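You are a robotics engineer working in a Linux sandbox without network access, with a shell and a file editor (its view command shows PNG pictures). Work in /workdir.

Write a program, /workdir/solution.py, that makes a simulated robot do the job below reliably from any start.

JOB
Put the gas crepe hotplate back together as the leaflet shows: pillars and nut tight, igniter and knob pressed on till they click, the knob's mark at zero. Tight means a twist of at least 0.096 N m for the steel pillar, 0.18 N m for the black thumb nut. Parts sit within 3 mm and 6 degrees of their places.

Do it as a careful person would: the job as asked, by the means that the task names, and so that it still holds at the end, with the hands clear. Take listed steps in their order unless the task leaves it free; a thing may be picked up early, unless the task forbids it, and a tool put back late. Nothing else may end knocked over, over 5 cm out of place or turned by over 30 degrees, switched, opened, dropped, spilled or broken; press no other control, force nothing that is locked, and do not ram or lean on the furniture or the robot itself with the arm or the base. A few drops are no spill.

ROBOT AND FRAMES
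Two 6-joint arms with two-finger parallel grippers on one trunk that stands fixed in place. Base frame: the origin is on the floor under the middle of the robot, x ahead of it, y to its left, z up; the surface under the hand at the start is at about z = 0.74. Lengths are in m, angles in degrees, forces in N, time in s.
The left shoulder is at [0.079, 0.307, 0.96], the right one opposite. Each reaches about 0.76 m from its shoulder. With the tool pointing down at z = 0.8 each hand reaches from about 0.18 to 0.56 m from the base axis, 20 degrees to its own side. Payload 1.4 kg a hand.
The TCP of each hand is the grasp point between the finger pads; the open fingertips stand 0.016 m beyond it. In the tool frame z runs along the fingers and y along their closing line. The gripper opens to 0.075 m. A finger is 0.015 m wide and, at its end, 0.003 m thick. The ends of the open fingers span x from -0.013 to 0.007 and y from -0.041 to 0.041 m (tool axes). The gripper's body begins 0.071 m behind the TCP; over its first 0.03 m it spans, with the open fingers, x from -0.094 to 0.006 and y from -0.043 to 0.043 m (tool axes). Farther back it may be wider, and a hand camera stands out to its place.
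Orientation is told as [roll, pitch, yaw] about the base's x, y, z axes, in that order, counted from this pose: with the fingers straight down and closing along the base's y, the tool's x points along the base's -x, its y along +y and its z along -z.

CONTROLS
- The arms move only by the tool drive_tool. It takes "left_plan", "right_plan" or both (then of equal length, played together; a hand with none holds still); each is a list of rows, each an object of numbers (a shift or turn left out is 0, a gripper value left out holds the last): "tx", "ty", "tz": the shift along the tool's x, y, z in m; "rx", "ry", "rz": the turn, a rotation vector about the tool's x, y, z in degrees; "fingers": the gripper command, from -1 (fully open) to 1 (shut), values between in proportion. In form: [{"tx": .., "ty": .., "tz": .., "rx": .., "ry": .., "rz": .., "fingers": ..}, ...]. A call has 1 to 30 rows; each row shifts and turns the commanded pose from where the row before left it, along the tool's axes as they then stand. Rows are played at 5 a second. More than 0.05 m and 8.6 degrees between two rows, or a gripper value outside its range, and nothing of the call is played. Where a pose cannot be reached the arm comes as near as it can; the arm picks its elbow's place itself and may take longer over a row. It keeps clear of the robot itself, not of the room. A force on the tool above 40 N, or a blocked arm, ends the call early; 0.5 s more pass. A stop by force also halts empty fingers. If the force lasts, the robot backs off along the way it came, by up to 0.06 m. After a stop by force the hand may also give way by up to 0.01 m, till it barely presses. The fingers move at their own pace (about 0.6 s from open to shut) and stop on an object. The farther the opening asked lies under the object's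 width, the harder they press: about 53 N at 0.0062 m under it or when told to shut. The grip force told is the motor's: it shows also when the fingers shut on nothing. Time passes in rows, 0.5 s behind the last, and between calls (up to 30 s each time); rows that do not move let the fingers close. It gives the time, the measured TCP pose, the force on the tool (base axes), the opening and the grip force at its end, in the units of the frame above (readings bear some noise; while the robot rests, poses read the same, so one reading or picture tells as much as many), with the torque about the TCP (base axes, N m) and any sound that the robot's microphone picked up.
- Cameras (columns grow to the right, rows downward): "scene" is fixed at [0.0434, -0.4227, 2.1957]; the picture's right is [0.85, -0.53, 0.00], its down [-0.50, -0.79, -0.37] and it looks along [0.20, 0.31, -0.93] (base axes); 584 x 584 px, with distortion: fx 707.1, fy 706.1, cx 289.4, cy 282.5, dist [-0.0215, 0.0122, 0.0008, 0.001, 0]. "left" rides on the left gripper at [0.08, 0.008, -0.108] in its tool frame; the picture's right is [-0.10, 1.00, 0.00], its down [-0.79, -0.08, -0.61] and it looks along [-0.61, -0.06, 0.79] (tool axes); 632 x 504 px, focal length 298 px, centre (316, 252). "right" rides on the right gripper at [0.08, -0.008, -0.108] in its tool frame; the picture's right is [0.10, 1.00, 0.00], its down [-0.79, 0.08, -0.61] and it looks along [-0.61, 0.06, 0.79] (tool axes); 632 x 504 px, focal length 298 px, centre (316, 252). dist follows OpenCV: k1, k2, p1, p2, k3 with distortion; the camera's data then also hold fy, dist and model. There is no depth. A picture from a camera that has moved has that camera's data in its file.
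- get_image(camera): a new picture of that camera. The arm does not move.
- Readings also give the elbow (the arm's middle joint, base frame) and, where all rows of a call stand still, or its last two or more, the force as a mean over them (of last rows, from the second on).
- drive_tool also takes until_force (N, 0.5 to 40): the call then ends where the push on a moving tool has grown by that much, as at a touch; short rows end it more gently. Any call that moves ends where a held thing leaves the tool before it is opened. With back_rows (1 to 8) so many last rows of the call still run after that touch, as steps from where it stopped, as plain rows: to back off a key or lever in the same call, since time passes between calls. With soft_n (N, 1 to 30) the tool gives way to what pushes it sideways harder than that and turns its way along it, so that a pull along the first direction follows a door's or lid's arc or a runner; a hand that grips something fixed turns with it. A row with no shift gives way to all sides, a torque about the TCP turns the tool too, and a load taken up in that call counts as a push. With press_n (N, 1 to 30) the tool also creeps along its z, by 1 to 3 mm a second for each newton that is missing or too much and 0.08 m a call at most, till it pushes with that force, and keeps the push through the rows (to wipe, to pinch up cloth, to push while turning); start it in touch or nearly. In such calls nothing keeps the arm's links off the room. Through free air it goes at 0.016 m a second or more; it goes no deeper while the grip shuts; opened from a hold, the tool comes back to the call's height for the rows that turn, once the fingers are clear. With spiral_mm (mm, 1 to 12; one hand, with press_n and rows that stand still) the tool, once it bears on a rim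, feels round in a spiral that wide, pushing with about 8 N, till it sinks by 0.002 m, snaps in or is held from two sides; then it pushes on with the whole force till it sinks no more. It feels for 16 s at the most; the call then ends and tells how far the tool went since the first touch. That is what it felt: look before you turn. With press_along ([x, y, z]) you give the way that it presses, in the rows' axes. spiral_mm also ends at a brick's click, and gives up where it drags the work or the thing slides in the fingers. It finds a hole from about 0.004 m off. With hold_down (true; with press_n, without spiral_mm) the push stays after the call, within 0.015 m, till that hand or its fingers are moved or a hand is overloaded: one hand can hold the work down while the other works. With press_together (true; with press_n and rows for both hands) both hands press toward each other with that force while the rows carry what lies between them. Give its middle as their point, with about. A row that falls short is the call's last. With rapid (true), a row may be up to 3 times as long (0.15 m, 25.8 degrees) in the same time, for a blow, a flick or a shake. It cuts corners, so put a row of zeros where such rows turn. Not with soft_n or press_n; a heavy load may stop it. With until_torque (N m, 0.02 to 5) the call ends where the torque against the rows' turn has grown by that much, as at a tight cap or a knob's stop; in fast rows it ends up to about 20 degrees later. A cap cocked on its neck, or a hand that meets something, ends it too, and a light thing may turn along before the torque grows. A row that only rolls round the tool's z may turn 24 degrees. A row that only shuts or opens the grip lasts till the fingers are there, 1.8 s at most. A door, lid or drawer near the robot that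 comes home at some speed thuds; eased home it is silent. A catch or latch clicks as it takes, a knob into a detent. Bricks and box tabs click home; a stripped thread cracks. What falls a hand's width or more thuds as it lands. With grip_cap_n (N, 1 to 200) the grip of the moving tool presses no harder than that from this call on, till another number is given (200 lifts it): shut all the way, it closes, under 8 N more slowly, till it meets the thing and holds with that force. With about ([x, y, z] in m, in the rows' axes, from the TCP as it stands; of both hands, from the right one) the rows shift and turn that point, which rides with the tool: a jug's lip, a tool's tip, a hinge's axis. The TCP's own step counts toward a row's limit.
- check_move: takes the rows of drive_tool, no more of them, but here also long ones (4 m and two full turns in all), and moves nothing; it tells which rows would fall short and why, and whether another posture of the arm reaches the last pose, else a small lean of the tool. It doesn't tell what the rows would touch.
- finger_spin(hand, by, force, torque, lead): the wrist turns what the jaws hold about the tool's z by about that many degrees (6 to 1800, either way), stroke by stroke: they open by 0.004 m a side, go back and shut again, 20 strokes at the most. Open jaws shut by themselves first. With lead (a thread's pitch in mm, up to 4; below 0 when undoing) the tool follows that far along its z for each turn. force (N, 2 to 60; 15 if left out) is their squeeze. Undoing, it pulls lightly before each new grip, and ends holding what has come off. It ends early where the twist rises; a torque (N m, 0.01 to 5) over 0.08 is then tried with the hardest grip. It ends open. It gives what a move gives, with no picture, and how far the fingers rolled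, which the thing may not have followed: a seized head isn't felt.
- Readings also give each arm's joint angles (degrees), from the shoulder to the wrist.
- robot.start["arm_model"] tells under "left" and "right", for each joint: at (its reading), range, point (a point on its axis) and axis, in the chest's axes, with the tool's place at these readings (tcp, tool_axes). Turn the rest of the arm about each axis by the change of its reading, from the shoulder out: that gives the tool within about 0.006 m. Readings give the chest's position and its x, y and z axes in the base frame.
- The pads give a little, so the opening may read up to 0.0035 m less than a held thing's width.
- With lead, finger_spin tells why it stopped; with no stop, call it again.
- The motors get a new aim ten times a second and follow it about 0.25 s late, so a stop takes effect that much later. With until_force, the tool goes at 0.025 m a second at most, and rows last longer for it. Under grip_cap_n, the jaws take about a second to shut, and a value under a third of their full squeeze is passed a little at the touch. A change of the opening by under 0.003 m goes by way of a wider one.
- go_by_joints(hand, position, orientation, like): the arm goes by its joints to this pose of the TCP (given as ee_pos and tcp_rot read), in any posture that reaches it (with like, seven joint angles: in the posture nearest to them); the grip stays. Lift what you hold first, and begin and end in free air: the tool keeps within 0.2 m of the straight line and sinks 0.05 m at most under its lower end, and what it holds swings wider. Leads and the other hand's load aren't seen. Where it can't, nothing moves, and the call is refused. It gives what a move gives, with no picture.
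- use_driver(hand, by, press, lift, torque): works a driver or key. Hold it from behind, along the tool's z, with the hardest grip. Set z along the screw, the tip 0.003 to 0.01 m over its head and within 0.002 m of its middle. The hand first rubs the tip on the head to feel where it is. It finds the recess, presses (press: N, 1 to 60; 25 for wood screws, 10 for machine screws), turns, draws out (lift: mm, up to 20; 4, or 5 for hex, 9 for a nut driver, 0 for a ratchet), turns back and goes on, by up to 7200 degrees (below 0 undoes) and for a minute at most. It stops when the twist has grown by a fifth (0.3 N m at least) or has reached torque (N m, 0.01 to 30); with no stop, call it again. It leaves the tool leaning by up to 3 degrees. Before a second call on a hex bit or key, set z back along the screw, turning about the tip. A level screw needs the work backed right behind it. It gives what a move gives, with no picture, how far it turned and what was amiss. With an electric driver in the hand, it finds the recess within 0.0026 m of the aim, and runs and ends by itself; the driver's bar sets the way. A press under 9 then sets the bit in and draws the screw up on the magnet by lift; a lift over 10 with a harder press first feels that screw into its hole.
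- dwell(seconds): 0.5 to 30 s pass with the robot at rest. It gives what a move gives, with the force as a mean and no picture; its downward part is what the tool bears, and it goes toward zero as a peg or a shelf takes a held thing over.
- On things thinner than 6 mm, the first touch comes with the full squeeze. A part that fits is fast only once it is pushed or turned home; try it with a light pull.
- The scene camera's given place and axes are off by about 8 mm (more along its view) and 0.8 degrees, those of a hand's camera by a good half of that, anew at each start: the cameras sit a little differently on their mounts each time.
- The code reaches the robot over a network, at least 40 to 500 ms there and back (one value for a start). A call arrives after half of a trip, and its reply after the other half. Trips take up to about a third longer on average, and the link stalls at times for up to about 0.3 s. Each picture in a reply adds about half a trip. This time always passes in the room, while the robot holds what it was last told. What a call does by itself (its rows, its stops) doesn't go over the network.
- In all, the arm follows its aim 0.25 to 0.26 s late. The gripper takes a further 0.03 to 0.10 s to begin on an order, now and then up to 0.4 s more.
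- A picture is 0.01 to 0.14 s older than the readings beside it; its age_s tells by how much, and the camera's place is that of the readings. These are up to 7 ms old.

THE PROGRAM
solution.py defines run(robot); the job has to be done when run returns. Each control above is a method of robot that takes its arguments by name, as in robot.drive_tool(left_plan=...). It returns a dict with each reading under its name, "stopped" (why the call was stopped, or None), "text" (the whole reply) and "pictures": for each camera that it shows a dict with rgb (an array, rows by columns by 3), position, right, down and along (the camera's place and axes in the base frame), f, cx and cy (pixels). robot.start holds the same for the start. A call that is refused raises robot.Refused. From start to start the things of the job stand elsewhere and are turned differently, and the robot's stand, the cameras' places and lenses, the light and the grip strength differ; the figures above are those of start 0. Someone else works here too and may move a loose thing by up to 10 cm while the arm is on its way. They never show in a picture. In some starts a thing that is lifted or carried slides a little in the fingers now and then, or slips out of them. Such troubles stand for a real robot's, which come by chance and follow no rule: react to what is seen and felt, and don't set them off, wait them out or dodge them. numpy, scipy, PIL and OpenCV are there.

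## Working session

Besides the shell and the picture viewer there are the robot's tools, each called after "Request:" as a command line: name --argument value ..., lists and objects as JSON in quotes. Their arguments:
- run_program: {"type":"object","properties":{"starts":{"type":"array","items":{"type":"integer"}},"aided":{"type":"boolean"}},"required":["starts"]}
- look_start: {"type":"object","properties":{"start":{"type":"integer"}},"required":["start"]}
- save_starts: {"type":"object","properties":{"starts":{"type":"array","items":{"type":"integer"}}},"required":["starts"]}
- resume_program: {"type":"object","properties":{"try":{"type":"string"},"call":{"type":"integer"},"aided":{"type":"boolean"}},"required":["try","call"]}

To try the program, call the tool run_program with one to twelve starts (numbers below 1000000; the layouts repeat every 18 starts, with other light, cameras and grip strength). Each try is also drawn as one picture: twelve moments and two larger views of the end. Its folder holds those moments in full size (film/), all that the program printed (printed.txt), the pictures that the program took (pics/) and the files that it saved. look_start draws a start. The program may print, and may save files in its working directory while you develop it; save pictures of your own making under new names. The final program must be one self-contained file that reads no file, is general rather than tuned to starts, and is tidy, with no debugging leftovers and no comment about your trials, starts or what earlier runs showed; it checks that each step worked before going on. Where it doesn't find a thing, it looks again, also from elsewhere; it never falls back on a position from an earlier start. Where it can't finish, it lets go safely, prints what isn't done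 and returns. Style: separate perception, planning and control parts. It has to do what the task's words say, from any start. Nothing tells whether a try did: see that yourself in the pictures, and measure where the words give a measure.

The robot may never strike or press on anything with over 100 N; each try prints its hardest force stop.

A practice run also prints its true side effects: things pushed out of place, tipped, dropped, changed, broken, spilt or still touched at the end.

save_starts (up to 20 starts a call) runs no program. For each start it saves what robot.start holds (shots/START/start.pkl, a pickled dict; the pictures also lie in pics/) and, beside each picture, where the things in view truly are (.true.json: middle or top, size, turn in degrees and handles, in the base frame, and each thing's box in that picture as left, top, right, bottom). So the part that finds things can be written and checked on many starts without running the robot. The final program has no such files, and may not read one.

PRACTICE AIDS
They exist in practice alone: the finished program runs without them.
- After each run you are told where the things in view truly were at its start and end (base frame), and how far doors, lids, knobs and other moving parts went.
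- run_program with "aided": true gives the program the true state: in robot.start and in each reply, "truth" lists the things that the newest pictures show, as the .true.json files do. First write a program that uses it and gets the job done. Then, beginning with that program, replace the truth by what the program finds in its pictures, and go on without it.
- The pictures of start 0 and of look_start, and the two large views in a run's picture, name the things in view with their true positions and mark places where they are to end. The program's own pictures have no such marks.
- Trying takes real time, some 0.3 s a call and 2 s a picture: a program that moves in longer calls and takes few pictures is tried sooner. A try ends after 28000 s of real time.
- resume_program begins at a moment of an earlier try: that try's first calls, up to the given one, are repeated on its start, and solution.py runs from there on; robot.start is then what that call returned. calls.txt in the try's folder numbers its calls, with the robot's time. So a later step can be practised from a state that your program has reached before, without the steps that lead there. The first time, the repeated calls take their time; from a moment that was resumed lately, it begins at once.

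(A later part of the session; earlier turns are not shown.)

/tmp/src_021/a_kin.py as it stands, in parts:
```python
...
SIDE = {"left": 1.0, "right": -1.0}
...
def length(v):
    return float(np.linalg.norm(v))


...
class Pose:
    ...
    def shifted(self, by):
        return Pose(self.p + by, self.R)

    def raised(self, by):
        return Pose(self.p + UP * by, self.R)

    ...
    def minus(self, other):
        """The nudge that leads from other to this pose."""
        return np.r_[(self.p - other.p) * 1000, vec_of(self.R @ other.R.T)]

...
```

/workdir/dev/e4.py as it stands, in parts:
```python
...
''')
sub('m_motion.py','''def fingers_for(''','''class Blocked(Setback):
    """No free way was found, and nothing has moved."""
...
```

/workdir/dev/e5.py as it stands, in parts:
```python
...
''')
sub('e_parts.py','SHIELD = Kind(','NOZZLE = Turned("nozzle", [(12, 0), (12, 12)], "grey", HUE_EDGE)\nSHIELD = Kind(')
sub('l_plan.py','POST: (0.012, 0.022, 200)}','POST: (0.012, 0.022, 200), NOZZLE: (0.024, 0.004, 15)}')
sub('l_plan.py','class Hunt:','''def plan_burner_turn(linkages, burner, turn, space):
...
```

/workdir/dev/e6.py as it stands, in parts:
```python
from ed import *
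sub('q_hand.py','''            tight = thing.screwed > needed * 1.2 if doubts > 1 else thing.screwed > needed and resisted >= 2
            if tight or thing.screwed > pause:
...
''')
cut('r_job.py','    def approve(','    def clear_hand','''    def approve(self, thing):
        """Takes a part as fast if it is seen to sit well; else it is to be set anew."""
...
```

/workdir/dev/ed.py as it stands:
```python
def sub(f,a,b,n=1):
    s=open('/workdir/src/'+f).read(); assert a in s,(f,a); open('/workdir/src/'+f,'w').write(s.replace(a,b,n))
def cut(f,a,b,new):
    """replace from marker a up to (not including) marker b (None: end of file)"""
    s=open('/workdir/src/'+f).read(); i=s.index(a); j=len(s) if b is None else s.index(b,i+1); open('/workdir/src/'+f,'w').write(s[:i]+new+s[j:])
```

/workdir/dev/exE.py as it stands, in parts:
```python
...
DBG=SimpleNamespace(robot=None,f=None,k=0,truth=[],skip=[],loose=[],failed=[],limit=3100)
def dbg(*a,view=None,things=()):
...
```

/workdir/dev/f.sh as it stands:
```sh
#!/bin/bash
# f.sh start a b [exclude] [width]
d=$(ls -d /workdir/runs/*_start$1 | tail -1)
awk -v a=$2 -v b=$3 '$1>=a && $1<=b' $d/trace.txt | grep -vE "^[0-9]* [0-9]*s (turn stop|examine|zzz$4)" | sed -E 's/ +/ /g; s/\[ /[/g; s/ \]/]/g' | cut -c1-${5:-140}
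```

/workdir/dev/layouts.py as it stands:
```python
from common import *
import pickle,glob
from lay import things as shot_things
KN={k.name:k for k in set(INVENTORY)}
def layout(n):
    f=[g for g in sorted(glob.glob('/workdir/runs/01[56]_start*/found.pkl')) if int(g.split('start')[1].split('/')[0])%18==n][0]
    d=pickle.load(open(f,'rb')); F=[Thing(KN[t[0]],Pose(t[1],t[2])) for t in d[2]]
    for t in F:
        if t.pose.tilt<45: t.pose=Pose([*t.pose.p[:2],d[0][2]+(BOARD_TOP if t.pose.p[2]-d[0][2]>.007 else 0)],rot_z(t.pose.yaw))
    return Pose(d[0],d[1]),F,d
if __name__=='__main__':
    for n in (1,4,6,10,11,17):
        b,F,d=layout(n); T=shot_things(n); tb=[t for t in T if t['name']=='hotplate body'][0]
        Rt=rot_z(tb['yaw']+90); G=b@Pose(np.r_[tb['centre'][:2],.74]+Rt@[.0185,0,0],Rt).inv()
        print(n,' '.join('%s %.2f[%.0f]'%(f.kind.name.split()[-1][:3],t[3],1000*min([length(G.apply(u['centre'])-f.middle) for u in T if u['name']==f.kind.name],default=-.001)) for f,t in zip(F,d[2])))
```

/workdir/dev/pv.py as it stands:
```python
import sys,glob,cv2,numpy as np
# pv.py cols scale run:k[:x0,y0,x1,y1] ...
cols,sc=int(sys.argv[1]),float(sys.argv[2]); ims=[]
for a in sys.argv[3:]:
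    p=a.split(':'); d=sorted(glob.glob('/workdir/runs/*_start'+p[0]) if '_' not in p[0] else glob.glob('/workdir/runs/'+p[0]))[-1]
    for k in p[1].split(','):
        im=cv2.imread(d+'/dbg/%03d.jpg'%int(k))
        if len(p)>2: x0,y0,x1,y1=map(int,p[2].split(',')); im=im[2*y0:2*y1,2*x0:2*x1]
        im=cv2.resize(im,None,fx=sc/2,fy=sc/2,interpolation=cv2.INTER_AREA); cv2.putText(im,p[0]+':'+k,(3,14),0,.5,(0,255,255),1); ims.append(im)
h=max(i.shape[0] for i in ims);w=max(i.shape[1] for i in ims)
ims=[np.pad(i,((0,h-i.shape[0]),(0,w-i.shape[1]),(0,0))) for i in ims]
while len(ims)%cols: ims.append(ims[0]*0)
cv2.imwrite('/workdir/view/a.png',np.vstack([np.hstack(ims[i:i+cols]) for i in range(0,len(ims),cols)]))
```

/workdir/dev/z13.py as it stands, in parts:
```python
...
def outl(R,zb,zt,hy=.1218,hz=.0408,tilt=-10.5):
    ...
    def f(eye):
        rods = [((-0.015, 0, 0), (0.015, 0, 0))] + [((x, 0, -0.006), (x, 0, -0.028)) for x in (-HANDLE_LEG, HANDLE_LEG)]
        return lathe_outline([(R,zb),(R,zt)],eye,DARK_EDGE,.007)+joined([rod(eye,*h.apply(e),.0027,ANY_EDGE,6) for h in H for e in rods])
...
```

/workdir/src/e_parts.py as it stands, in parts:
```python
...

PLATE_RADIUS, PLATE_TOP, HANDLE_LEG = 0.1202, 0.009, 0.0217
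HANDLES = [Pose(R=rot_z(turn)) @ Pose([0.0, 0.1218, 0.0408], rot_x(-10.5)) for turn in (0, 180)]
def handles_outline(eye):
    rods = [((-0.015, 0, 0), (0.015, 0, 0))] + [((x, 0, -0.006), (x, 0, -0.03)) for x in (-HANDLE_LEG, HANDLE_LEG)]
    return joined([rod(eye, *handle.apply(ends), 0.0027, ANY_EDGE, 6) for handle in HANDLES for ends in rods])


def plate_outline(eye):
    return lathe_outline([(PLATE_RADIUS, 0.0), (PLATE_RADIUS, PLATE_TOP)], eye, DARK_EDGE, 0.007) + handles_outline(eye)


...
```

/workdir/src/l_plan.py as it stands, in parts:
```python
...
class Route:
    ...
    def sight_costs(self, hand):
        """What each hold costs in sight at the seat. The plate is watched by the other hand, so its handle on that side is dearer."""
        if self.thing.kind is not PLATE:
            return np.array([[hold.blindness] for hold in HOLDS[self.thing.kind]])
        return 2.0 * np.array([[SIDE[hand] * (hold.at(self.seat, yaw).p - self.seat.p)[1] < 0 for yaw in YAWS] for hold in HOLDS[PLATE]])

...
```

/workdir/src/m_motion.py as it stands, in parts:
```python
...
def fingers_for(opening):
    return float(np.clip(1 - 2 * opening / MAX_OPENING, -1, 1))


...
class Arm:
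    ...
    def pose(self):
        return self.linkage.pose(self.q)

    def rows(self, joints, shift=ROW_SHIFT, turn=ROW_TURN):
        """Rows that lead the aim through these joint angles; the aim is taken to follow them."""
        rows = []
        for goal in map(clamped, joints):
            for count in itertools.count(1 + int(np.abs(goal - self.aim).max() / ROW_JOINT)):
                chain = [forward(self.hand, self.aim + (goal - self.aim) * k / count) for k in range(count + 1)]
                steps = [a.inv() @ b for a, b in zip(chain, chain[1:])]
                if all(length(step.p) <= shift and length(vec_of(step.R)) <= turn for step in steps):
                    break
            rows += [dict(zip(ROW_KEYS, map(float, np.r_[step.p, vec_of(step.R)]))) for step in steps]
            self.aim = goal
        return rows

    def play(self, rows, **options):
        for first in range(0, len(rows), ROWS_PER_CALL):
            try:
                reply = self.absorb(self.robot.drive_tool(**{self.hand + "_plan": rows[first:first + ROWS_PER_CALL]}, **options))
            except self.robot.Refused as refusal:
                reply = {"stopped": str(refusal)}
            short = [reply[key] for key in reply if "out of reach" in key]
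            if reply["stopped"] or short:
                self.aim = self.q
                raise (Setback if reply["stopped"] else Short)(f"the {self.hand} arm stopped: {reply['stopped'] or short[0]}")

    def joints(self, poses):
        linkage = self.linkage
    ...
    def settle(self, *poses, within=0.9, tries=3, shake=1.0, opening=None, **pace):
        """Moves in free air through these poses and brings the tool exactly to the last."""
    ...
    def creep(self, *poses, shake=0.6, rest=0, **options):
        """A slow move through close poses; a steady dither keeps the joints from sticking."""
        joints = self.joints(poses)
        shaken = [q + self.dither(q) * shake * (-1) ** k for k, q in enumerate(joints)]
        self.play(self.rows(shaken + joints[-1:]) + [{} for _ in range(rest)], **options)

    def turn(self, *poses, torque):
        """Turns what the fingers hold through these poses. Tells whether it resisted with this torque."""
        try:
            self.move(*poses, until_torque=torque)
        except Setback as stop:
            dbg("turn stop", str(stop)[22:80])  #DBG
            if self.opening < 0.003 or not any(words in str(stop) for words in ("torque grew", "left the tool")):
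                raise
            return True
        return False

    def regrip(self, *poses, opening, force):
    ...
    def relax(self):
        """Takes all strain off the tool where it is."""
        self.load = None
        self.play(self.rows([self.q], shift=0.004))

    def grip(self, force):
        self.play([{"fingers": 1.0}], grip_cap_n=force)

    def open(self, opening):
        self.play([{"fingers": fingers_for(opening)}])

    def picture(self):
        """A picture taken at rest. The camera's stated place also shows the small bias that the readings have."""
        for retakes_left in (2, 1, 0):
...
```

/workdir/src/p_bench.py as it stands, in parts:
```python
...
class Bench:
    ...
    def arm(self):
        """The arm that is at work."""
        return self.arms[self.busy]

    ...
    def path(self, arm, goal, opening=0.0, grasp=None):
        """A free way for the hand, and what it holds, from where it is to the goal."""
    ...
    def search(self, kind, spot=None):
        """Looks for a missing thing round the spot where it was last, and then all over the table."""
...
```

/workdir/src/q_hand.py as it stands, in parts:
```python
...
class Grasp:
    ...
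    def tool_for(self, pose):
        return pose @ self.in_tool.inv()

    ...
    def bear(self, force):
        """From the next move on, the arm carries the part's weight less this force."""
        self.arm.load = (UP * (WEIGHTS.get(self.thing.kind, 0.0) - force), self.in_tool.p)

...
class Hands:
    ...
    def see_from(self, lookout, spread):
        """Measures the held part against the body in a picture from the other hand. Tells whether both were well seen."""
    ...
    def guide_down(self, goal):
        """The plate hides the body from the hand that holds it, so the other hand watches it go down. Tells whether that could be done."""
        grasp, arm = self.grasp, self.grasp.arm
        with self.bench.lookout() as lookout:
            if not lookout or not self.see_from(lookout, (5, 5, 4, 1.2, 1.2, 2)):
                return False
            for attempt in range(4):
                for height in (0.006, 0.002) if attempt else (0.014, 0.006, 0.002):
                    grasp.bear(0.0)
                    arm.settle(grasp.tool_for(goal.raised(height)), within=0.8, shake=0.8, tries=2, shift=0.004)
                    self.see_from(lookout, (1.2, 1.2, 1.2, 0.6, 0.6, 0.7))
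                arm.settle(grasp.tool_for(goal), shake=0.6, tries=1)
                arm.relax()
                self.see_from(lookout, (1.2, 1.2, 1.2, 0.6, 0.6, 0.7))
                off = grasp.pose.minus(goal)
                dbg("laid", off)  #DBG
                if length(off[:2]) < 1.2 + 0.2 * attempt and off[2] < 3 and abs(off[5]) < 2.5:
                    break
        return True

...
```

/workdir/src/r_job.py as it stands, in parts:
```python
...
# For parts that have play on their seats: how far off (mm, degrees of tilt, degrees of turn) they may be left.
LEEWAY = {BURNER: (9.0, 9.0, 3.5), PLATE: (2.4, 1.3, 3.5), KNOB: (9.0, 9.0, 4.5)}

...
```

```bash
cd /workdir/dev; sed -n 1,184p ../src/k_space.py | awk '/def hand_guards/,0' ; cat p20.py
```

```text
def hand_guards(hand, tool):
    """Upright drums round a hand at this pose and round its forearm, as obstacles for the other hand."""
    wrist = tool.apply([-0.044, 0.0, -0.2])
    drums = [(tool.p, 0.035), (tool.apply([-0.045, 0.0, -0.1]), 0.085), (tool.apply([0.07, 0.0, -0.115]), 0.05),
             (wrist, 0.08), (0.6 * wrist + 0.4 * arm_base(hand), 0.08)]
    return [Thing(Kind("hand", [Drum(radius, 0.0, 0.45)]), Pose(point - UP * 0.6 * radius)) for point, radius in drums]


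class Space:
    """The table and the things on it, as obstacles, and the hands' poses that have met with trouble."""

    def __init__(self, table, things, shunned=()):
        self.table, self.things, self.shunned = table, list(things), shunned

    def without(self, *things):
        return Space(self.table, [t for t in self.things if t not in things], self.shunned)

    def troubles(self, hand, pose):
        return sum(who == hand and length(other.p - pose.p) < 0.1 and np.trace(other.R.T @ pose.R) > 2.85 for who, other in self.shunned)

    def gaps(self, balls, poses):
        """For each pose, the least gap of these balls to the things, and that to the table."""
        points = np.array([pose.apply(balls[:, :3]) for pose in poses])
        radii = np.broadcast_to(balls[:, 3], points.shape[:2])
        gaps, above = np.full(radii.shape, FAR), points[..., 2] - radii - self.table
        for thing in self.things:
            if thing.pose.tilt < 45:
                near = ((above < thing.pose.p[2] - self.table + thing.kind.height + thing.kind.radius * thing.pose.tilt / 57 + FAR)
                        & (np.hypot(*np.moveaxis(points[..., :2] - thing.pose.p[:2], -1, 0)) - radii < thing.kind.radius + FAR))
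            else:
                near = np.linalg.norm(points - thing.middle, axis=-1) - radii < thing.kind.height + FAR
            if near.any():
                gaps[near] = np.minimum(gaps[near], thing.distance(points[near]) - radii[near])
        return gaps.min(1), above.min(1)

    def clearance(self, balls, poses):
        return float(np.min(self.gaps(balls, poses)))


def within_reach(linkage, pose, anchor=None):
    """The pose, drawn in as far as the elbow needs and pushed out from the robot's own parts.

    No more is asked of it than holds for the anchor, a pose from which it was raised."""
    hand, balls = linkage.hand, gripper_balls(0.04)
    bend = min(LEAST_BEND, linkage.joints(anchor)[2] - 0.1) if anchor else LEAST_BEND
    gap = min(0.0, own_gaps(hand, balls, [anchor])[0] - 1e-4) if anchor else 0.0
    for _ in range(100):
        if linkage.joints(pose)[2] < bend:
            pose = pose.shifted(unit((arm_base(hand) - pose.p) * [1, 1, 0]) * 0.001)
        elif own_gaps(hand, balls, [pose])[0] < gap:
            pose = pose.shifted([0.002, 0.0, 0.0])
        else:
            break
    return pose


def between(linkage, first, last):
    """Poses along the straight way in joint space."""
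    a, b = clamped(linkage.joints(first)), clamped(linkage.joints(last))
    count = 2 + int(np.max(np.abs(b - a) * [1, 1, 1, 0.5, 0.5, 0.3]) / 1.5)
    return [linkage.pose(a + (b - a) * t) for t in np.linspace(0, 1, count)]


def column(linkage, pose, height, step=0.025):
    """Poses from this one up to a height, as straight as the arm allows."""
    rises = np.linspace(0, height - pose.p[2], 2 + int(max(height - pose.p[2], 0) / step))[1:]
    return [within_reach(linkage, pose.raised(rise), pose if rise < 0.04 else None) for rise in rises if rise > 0.001]


def crossings(linkage, first, last):
    """Ways from one pose to another: the straight one, then ways that swing out from the robot's chest."""
    yield [first, last]
    middle = linkage.pose(clamped((linkage.joints(first) + linkage.joints(last)) / 2))
    for out in (0.05, 0.1) if middle.p[0] < 0.35 else ():
        yield [first, middle.shifted([out, 0.0, 0.0]), last]


def stays_clear(space, balls, poses):
    """Whether the later poses come no nearer to any thing than the first one is, or than is safe."""
    gaps = space.gaps(balls, poses)[0]
    return gaps.min() > min(gaps[0], 0.006) - 0.003


def plan_path(linkage, start, goal, space, balls, margin=0.018):
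    """Up, across and down again, at the lowest height that keeps the margins; it halts at the corners. None if there is no way."""
    best, best_room = None, -math.inf
    for height in min(start.p[2], goal.p[2]) + np.arange(0, 0.3, 0.015):
        up, down = column(linkage, start, height), column(linkage, goal, height)
        if not stays_clear(space, balls, [goal] + down):
            break
        for way in crossings(linkage, ([start] + up)[-1], ([goal] + down)[-1]):
            poses = [pose for a, b in zip(way, way[1:]) for pose in between(linkage, a, b)]
            own, gap = own_gaps(linkage.hand, balls, poses), space.clearance(balls, poses)
            room = min(gap - margin, own.min() - min(own[0], own[-1], 0.0) + 0.003)
            if room > best_room and gap > 0.004:
                best, best_room = up + up[-1:] + way[1:-1] + down[-1:] + down[::-1] + [goal], room
            if room >= 0:
                return best
    return best


def plan_look(linkage, target, distance, space, earlier=(), steep=1.0, floor=0.0, side=None):
    """A tool pose whose camera sees the target from about that distance, unlike the earlier poses, and if it can from a side."""
    hand, balls, options = linkage.hand, gripper_balls(MAX_OPENING), []
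    toward, others = heading(target - arm_base(hand)), [linkage.joints(pose) for pose in earlier]
    leans, turns = (range(-40, 45, 10), range(-75, 76, 15)) if side is None else (range(-60, 45, 10), range(-105, 106, 15))
    for scale, lean, turn in itertools.product((1, 1.25, 1.55, 1.9, 2.4, 3.0), leans, turns):
        R = tool_axes(toward + turn, lean)
        pose = Pose(target - R @ (SIGHT_LINE * distance * scale + MOUNT[hand].p), R)
        q = linkage.joints(pose)
        if joint_margin(q) > 5 and q[2] > LEAST_BEND and pose.p[2] > space.table + floor:
            likeness = max((1 - min(length((q - other) * [1, 1, 1, 1, 1, 0.6]) / 55, 1) for other in others), default=0)
            slant = ((lean + 10) / 50) ** 2 if side is None else (angle_between(-R @ SIGHT_LINE, side) / 30) ** 2
            options.append((2 * math.log(scale) + steep * slant + 0.2 * (turn / 75) ** 2 + 3 * likeness, pose))
    for _, pose in sorted(options, key=lambda option: option[0]):
        sight = np.linspace(pose.apply(MOUNT[hand].p), target + [-0.01, 0.0, 0.0], 20)
        if (own_gaps(hand, balls, [pose])[0] > 0.005 and DECK.distance(sight).min() > 0 and space.clearance(balls, [pose]) > 0.025
                and space.clearance(balls, [pose] + column(linkage, pose, space.table + 0.2)) > 0.015):
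            return pose
    return None
from layouts import *
L={h:Linkage(h,np.zeros(10)) for h in HANDS}
for n in range(18):
    b,F,d=layout(n)
    border=d[3] if len(d)>3 else np.float32(b.apply([[-.25,-.6,0],[.4,-.6,0],[.4,.6,0],[-.25,.6,0]])[:,None,:2])
    for kind,seats in SEATS.items():
        if kind is PLATE: break
        for t,s in zip([t for t in F if t.kind is kind],seats): t.pose=b@s
    th=[t for t in F if t.kind is PLATE][0]; S=b@SEATS[PLATE][0]
    for k in range(3):
        g=Route(L,th,S,Space(b.p[2],F+[Thing(BODY,b)]),border).first_leg(); th.pose=g.goal
        if g.final: break
    th.pose=g.goal.raised(.033); tool=g.hold.at(th.pose,g.yaw); G=hand_guards(g.hand,tool); idle=OTHER[g.hand]
    sp=Space(b.p[2],F+G+[Thing(BODY,b)])
    P=plan_look(L[idle],b.apply([-.08,0,.07]),.26,sp,floor=.15,side=b.R@[-.6,.45*SIDE[idle],1.])
    if P is None: print(n,'NONE'); continue
    cam=P@MOUNT[idle]; e=b.inv().apply(cam.p)
    way=plan_path(L[idle],rest_pose(idle),P,sp,gripper_balls(.075)); back=plan_path(L[idle],P,rest_pose(idle),sp,gripper_balls(.075))
    A=gripper_balls(.005); B=gripper_balls(.075)
    gap=lambda P:(np.linalg.norm(tool.apply(A[:,:3])[:,None]-P.apply(B[:,:3])[None],axis=-1)-A[:,3:]-B[:,3]).min()
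    full=[q for a,c in zip([rest_pose(idle)]+way,way) for q in between(L[idle],a,c)]
    o=plate_outline(S.inv().apply(cam.p)); vis=len(unhidden(o,g.goal,g.goal.inv().apply(cam.p),G))
    px=lambda p:(lambda s:(s[:2]/s[2]*298+[316,252]).astype(int))(cam.inv().apply(b.apply(p)))
    print(n,np.round(b.p[:2],2),g.hand,'%d %.1f'%(k,g.cost),'tool',np.round(b.inv().apply(tool.p),2),'cam',np.round(e,2),'gap %.3f %.3f'%(gap(P),min(map(gap,full))),bool(back),vis,len(o),px([-.15,0,.04]),px([0,0,.11]))
```

```bash
cd /workdir/dev; cat > e40.py <<'EOF'
import sys; sys.path.insert(0,'/workdir/dev')
from ed import *
sub('e_parts.py','PLATE_RADIUS, PLATE_TOP, HANDLE_LEG = 0.1202, 0.009, 0.0217','PLATE_RADIUS, PLATE_UNDERSIDE, PLATE_TOP, HANDLE_LEG = 0.1197, 0.0063, 0.0105, 0.0217')
sub('e_parts.py','[(PLATE_RADIUS, 0.0), (PLATE_RADIUS, PLATE_TOP)]','[(PLATE_RADIUS, PLATE_UNDERSIDE), (PLATE_RADIUS, PLATE_TOP)]')
sub('e_parts.py','((x, 0, -0.006), (x, 0, -0.03))','((x, 0, -0.006), (x, 0, -0.028))')
sub('l_plan.py','return 2.0 * np.array([[SIDE','return 6.0 * np.array([[SIDE')
sub('r_job.py','PLATE: (2.4, 1.3, 3.5)','PLATE: (2.3, 1.3, 4.5)')
sub('m_motion.py','''    def grip(self, force):
        self.play([{"fingers": 1.0}], grip_cap_n=force)

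    def open(self, opening):
        self.play([{"fingers": fingers_for(opening)}])
''','''    def grip(self, force):
        with contextlib.suppress(Short):
            self.play([{"fingers": 1.0}], grip_cap_n=force)

    def open(self, opening):
        with contextlib.suppress(Short):
            self.play([{"fingers": fingers_for(opening)}])
''')
cut('q_hand.py','            for attempt in range(4):\n                for height in (0.006, 0.002)','        return True\n\n    def place','''            aim = goal
            for attempt in range(4):
                grasp.bear(0.0)
                for height, tries in ((0.014, 2), (0.007, 2), (0.003, 1)):
                    arm.settle(grasp.tool_for(aim.raised(height)), within=0.8, shake=0.8, tries=tries, shift=0.004)
                    self.see_from(lookout, (1.2, 1.2, 1.2, 0.6, 0.6, 0.7))
                grasp.creep(aim, [0.003, 0.002, 0.001, 0.0, 0.0])
                arm.relax()
                self.see_from(lookout, (1.5, 1.5, 3.0, 1.0, 1.0, 0.7))
                off = grasp.pose.minus(goal)
                dbg("laid", off)  #DBG
                if length(off[:2]) < 1.5 + 0.2 * attempt and off[2] < 3 and abs(off[5]) < 3:
                    break
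                aim = aim.shifted(np.clip(off[:3], -2, 2) * [-0.0006, -0.0006, 0.0])
''')
EOF
python3 e40.py; cat ed.py; grep -n "def guide_down" -A26 ../src/q_hand.py | tail -8; ./f.sh 182 296 420 '|stroke|retake|  pressed|sight' 130 | head -70
```

```text
def sub(f,a,b,n=1):
    s=open('/workdir/src/'+f).read(); assert a in s,(f,a); open('/workdir/src/'+f,'w').write(s.replace(a,b,n))
def cut(f,a,b,new):
    """replace from marker a up to (not including) marker b (None: end of file)"""
    s=open('/workdir/src/'+f).read(); i=s.index(a); j=len(s) if b is None else s.index(b,i+1); open('/workdir/src/'+f,'w').write(s[:i]+new+s[j:])
334-                aim = aim.shifted(np.clip(off[:3], -2, 2) * [-0.0006, -0.0006, 0.0])
335-        return True
336-
337-    def place(self, goal, seated):
338-        """Carries the held part over its goal and lowers it till it sits. Returns where the goal proved to be."""
339-        grasp, kind = self.grasp, self.grasp.thing.kind
340-        arm, peg = grasp.arm, FITS[kind][0] if seated else 0.0
341-        self.focus = arm.hand, grasp.tool_for(goal)
301 717s check True 0.63/49 [0.1 0.3 -0.1 -0. 0. 0.] tru [0.6 -0.5 -0.1] T0 Y158 z40 #12
301 717s == steel pillar left True cost 1.6 lean 30/30 [498.7 349.6 737.1] 
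303 723s watch 0.56/53 [-2.4 0.8 -0.2 -0.1 -0. -0.] tru [3.4 2.4 -0.7] T0 Y-35 z0 #13
306 729s watch 0.51/49 [0.4 0.1 -0.3 -0. -0. 0.] tru [3.8 2.6 -1.] T0 Y-35 z0 #14
307 734s down [0.5 0.6 1.4 0.1 -0.2 -0.1] q [-9. 32.7 110.3 9.6 84.8 -5.9] 
308 734s centre 0.56/51 [0.1 0.3 -0.1 -0. -0. 0.] #15
309 736s grip 17.2 36.0 
310 736s in hand 0.47|0.77/24 [-2.3 -0.5 6.3 -0.6 3.9 0.1] SLID #16
311 738s lifted [-6.8 -1.7 -9. -0.3 1.6 -0.1] [0.5, -0.3, -2.8] 
315 745s in hand 0.54|0.68/28 [-0.1 0.7 0.1 0.6 -0.1 0.5] #17
317 748s in hand 0.41|0.52/24 [0.4 0. -0.2 0. -0.3 -0.] #18
320 758s over [0.2 -0.8 9.7 0.1 0.1 -0.] q [14.8 54.6 59.6 42.4 66.3 -37.1] 
321 760s lower 0.7 [-0.3 -1.9 9. -0.4 -0.3 -0.1] 
322 761s bear [-0.6 -1.7 8.8 -0.2 -0.1 -0.] 
323 764s dab [0.1 1.] [-0.2 0.2] [0. 0.2 11.2] 
325 769s dab [0.1 2.4] [-0.2 1.] [0.4 2. 12.4] 
327 774s dab [1.4 0.9] [1. -0.6] [-0.5 0.8 9.5] 
329 779s dab [2.4 -0.2] [1. -0.6] [-0.8 -0.4 9.4] 
331 784s dab [3.7 -0.2] [1. -0.6] [-0.9 0.6 9.5] 
333 789s dab [4.8 -0.7] [1. -0.6] [-0.7 1. 9.7] 
335 794s dab [5.9 -1.4] [1. -0.6] [-1.1 0. 9.5] 
337 799s dab [7. -2.5] [1. -0.6] [-1.9 -0.6 9.4] 
344 813s !! a steel pillar is stuck 
353 828s body 3 3 [631.2 19.1 738.2] 1.6879673842736642 
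353 828s == steel pillar left True cost 2.1 lean 20/20 [600.1 424.2 737.1] 
359 838s watch 0.49/67 [1.2 -0.3 0.2 -0.1 0.1 -0.] tru [6.7 1. -0.9] T0 Y-141 z0 #19
365 845s watch 0.44/67 [-0.1 -0.2 0.4 -0.1 -0. -0.] tru [6.6 0.8 -0.4] T0 Y-141 z0 #20
366 849s down [-0.3 -0.9 -1.7 -0. -0. -0.1] q [-24. 70.7 41.5 64.4 69.7 109.2] 
371 852s centre 0.17/62 [-0.1 -0.2 0.1 0. 0. -0.] #21
372 853s grip 17.1 36.2 
375 855s in hand 0.25|0.42/27 [1.3 -0.1 0.2 0. -0.4 0.] #22
376 857s lifted [-4.1 -1. -13.4 -0.3 1.8 -0.1] [-8.7, -4.8, -2.5] 
379 870s in hand 0.29|0.55/23 [1.5 -0.4 1.5 -0.3 -1. 0.] SLID #23
382 876s in hand 0.45|0.59/24 [0.7 0.3 -0.6 0.3 -0.6 -0.1] #24
385 885s over [-15.3 4.8 28.1 2.4 2.7 0.4] q [29.9 68.8 30.5 80.5 109.8 -106.6] 
385 885s !! a steel pillar does not go on 
388 898s in hand 0.06|0.63/34 [9.4 0.4 -13. 0.6 -12.4 0.2] SLID #25
391 905s in hand 0.66|0.61/33 [2.4 -1.3 -2.3 -0.9 -1.7 0.1] #26
394 914s over [-10.2 2. -9.3 0.5 2.4 0.1] q [-41.4 54. 80.7 50.4 55.3 90.4] 
404 933s body 3 3 [631.1 19.3 738.8] 1.7526522147763899 
404 933s == steel pillar left True cost 2.1 lean 30/30 [580.3 102.3 790.2] 
410 941s watch 0.53/52 [-6. 1.2 -2. 0.3 -0. 0.] tru [-3.4 2.1 6.4] T0 Y-130 z43 #27
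412 945s watch 0.56/51 [-1.5 -1.1 -2.2 0.3 -0. 0.] tru [-4.9 0.9 4.1] T0 Y-130 z43 #28
413 949s down [-0.9 -0.2 -0.7 -0.1 0.2 0.2] q [23. 53.4 60.5 43.8 105.9 33.3] 
414 949s centre 0.20/48 [0.7 0.1 -0.5 0.1 0.1 0.] #29
415 951s grip 15.0 39.7 
416 951s in hand 0.05|0.37/24 [0.2 0.6 0. 0.4 -0.2 0.] #30
417 953s !! the left arm stopped: stopped in row 4 (left hand): the held thing left the tool; the commanded pose is now the measur
```

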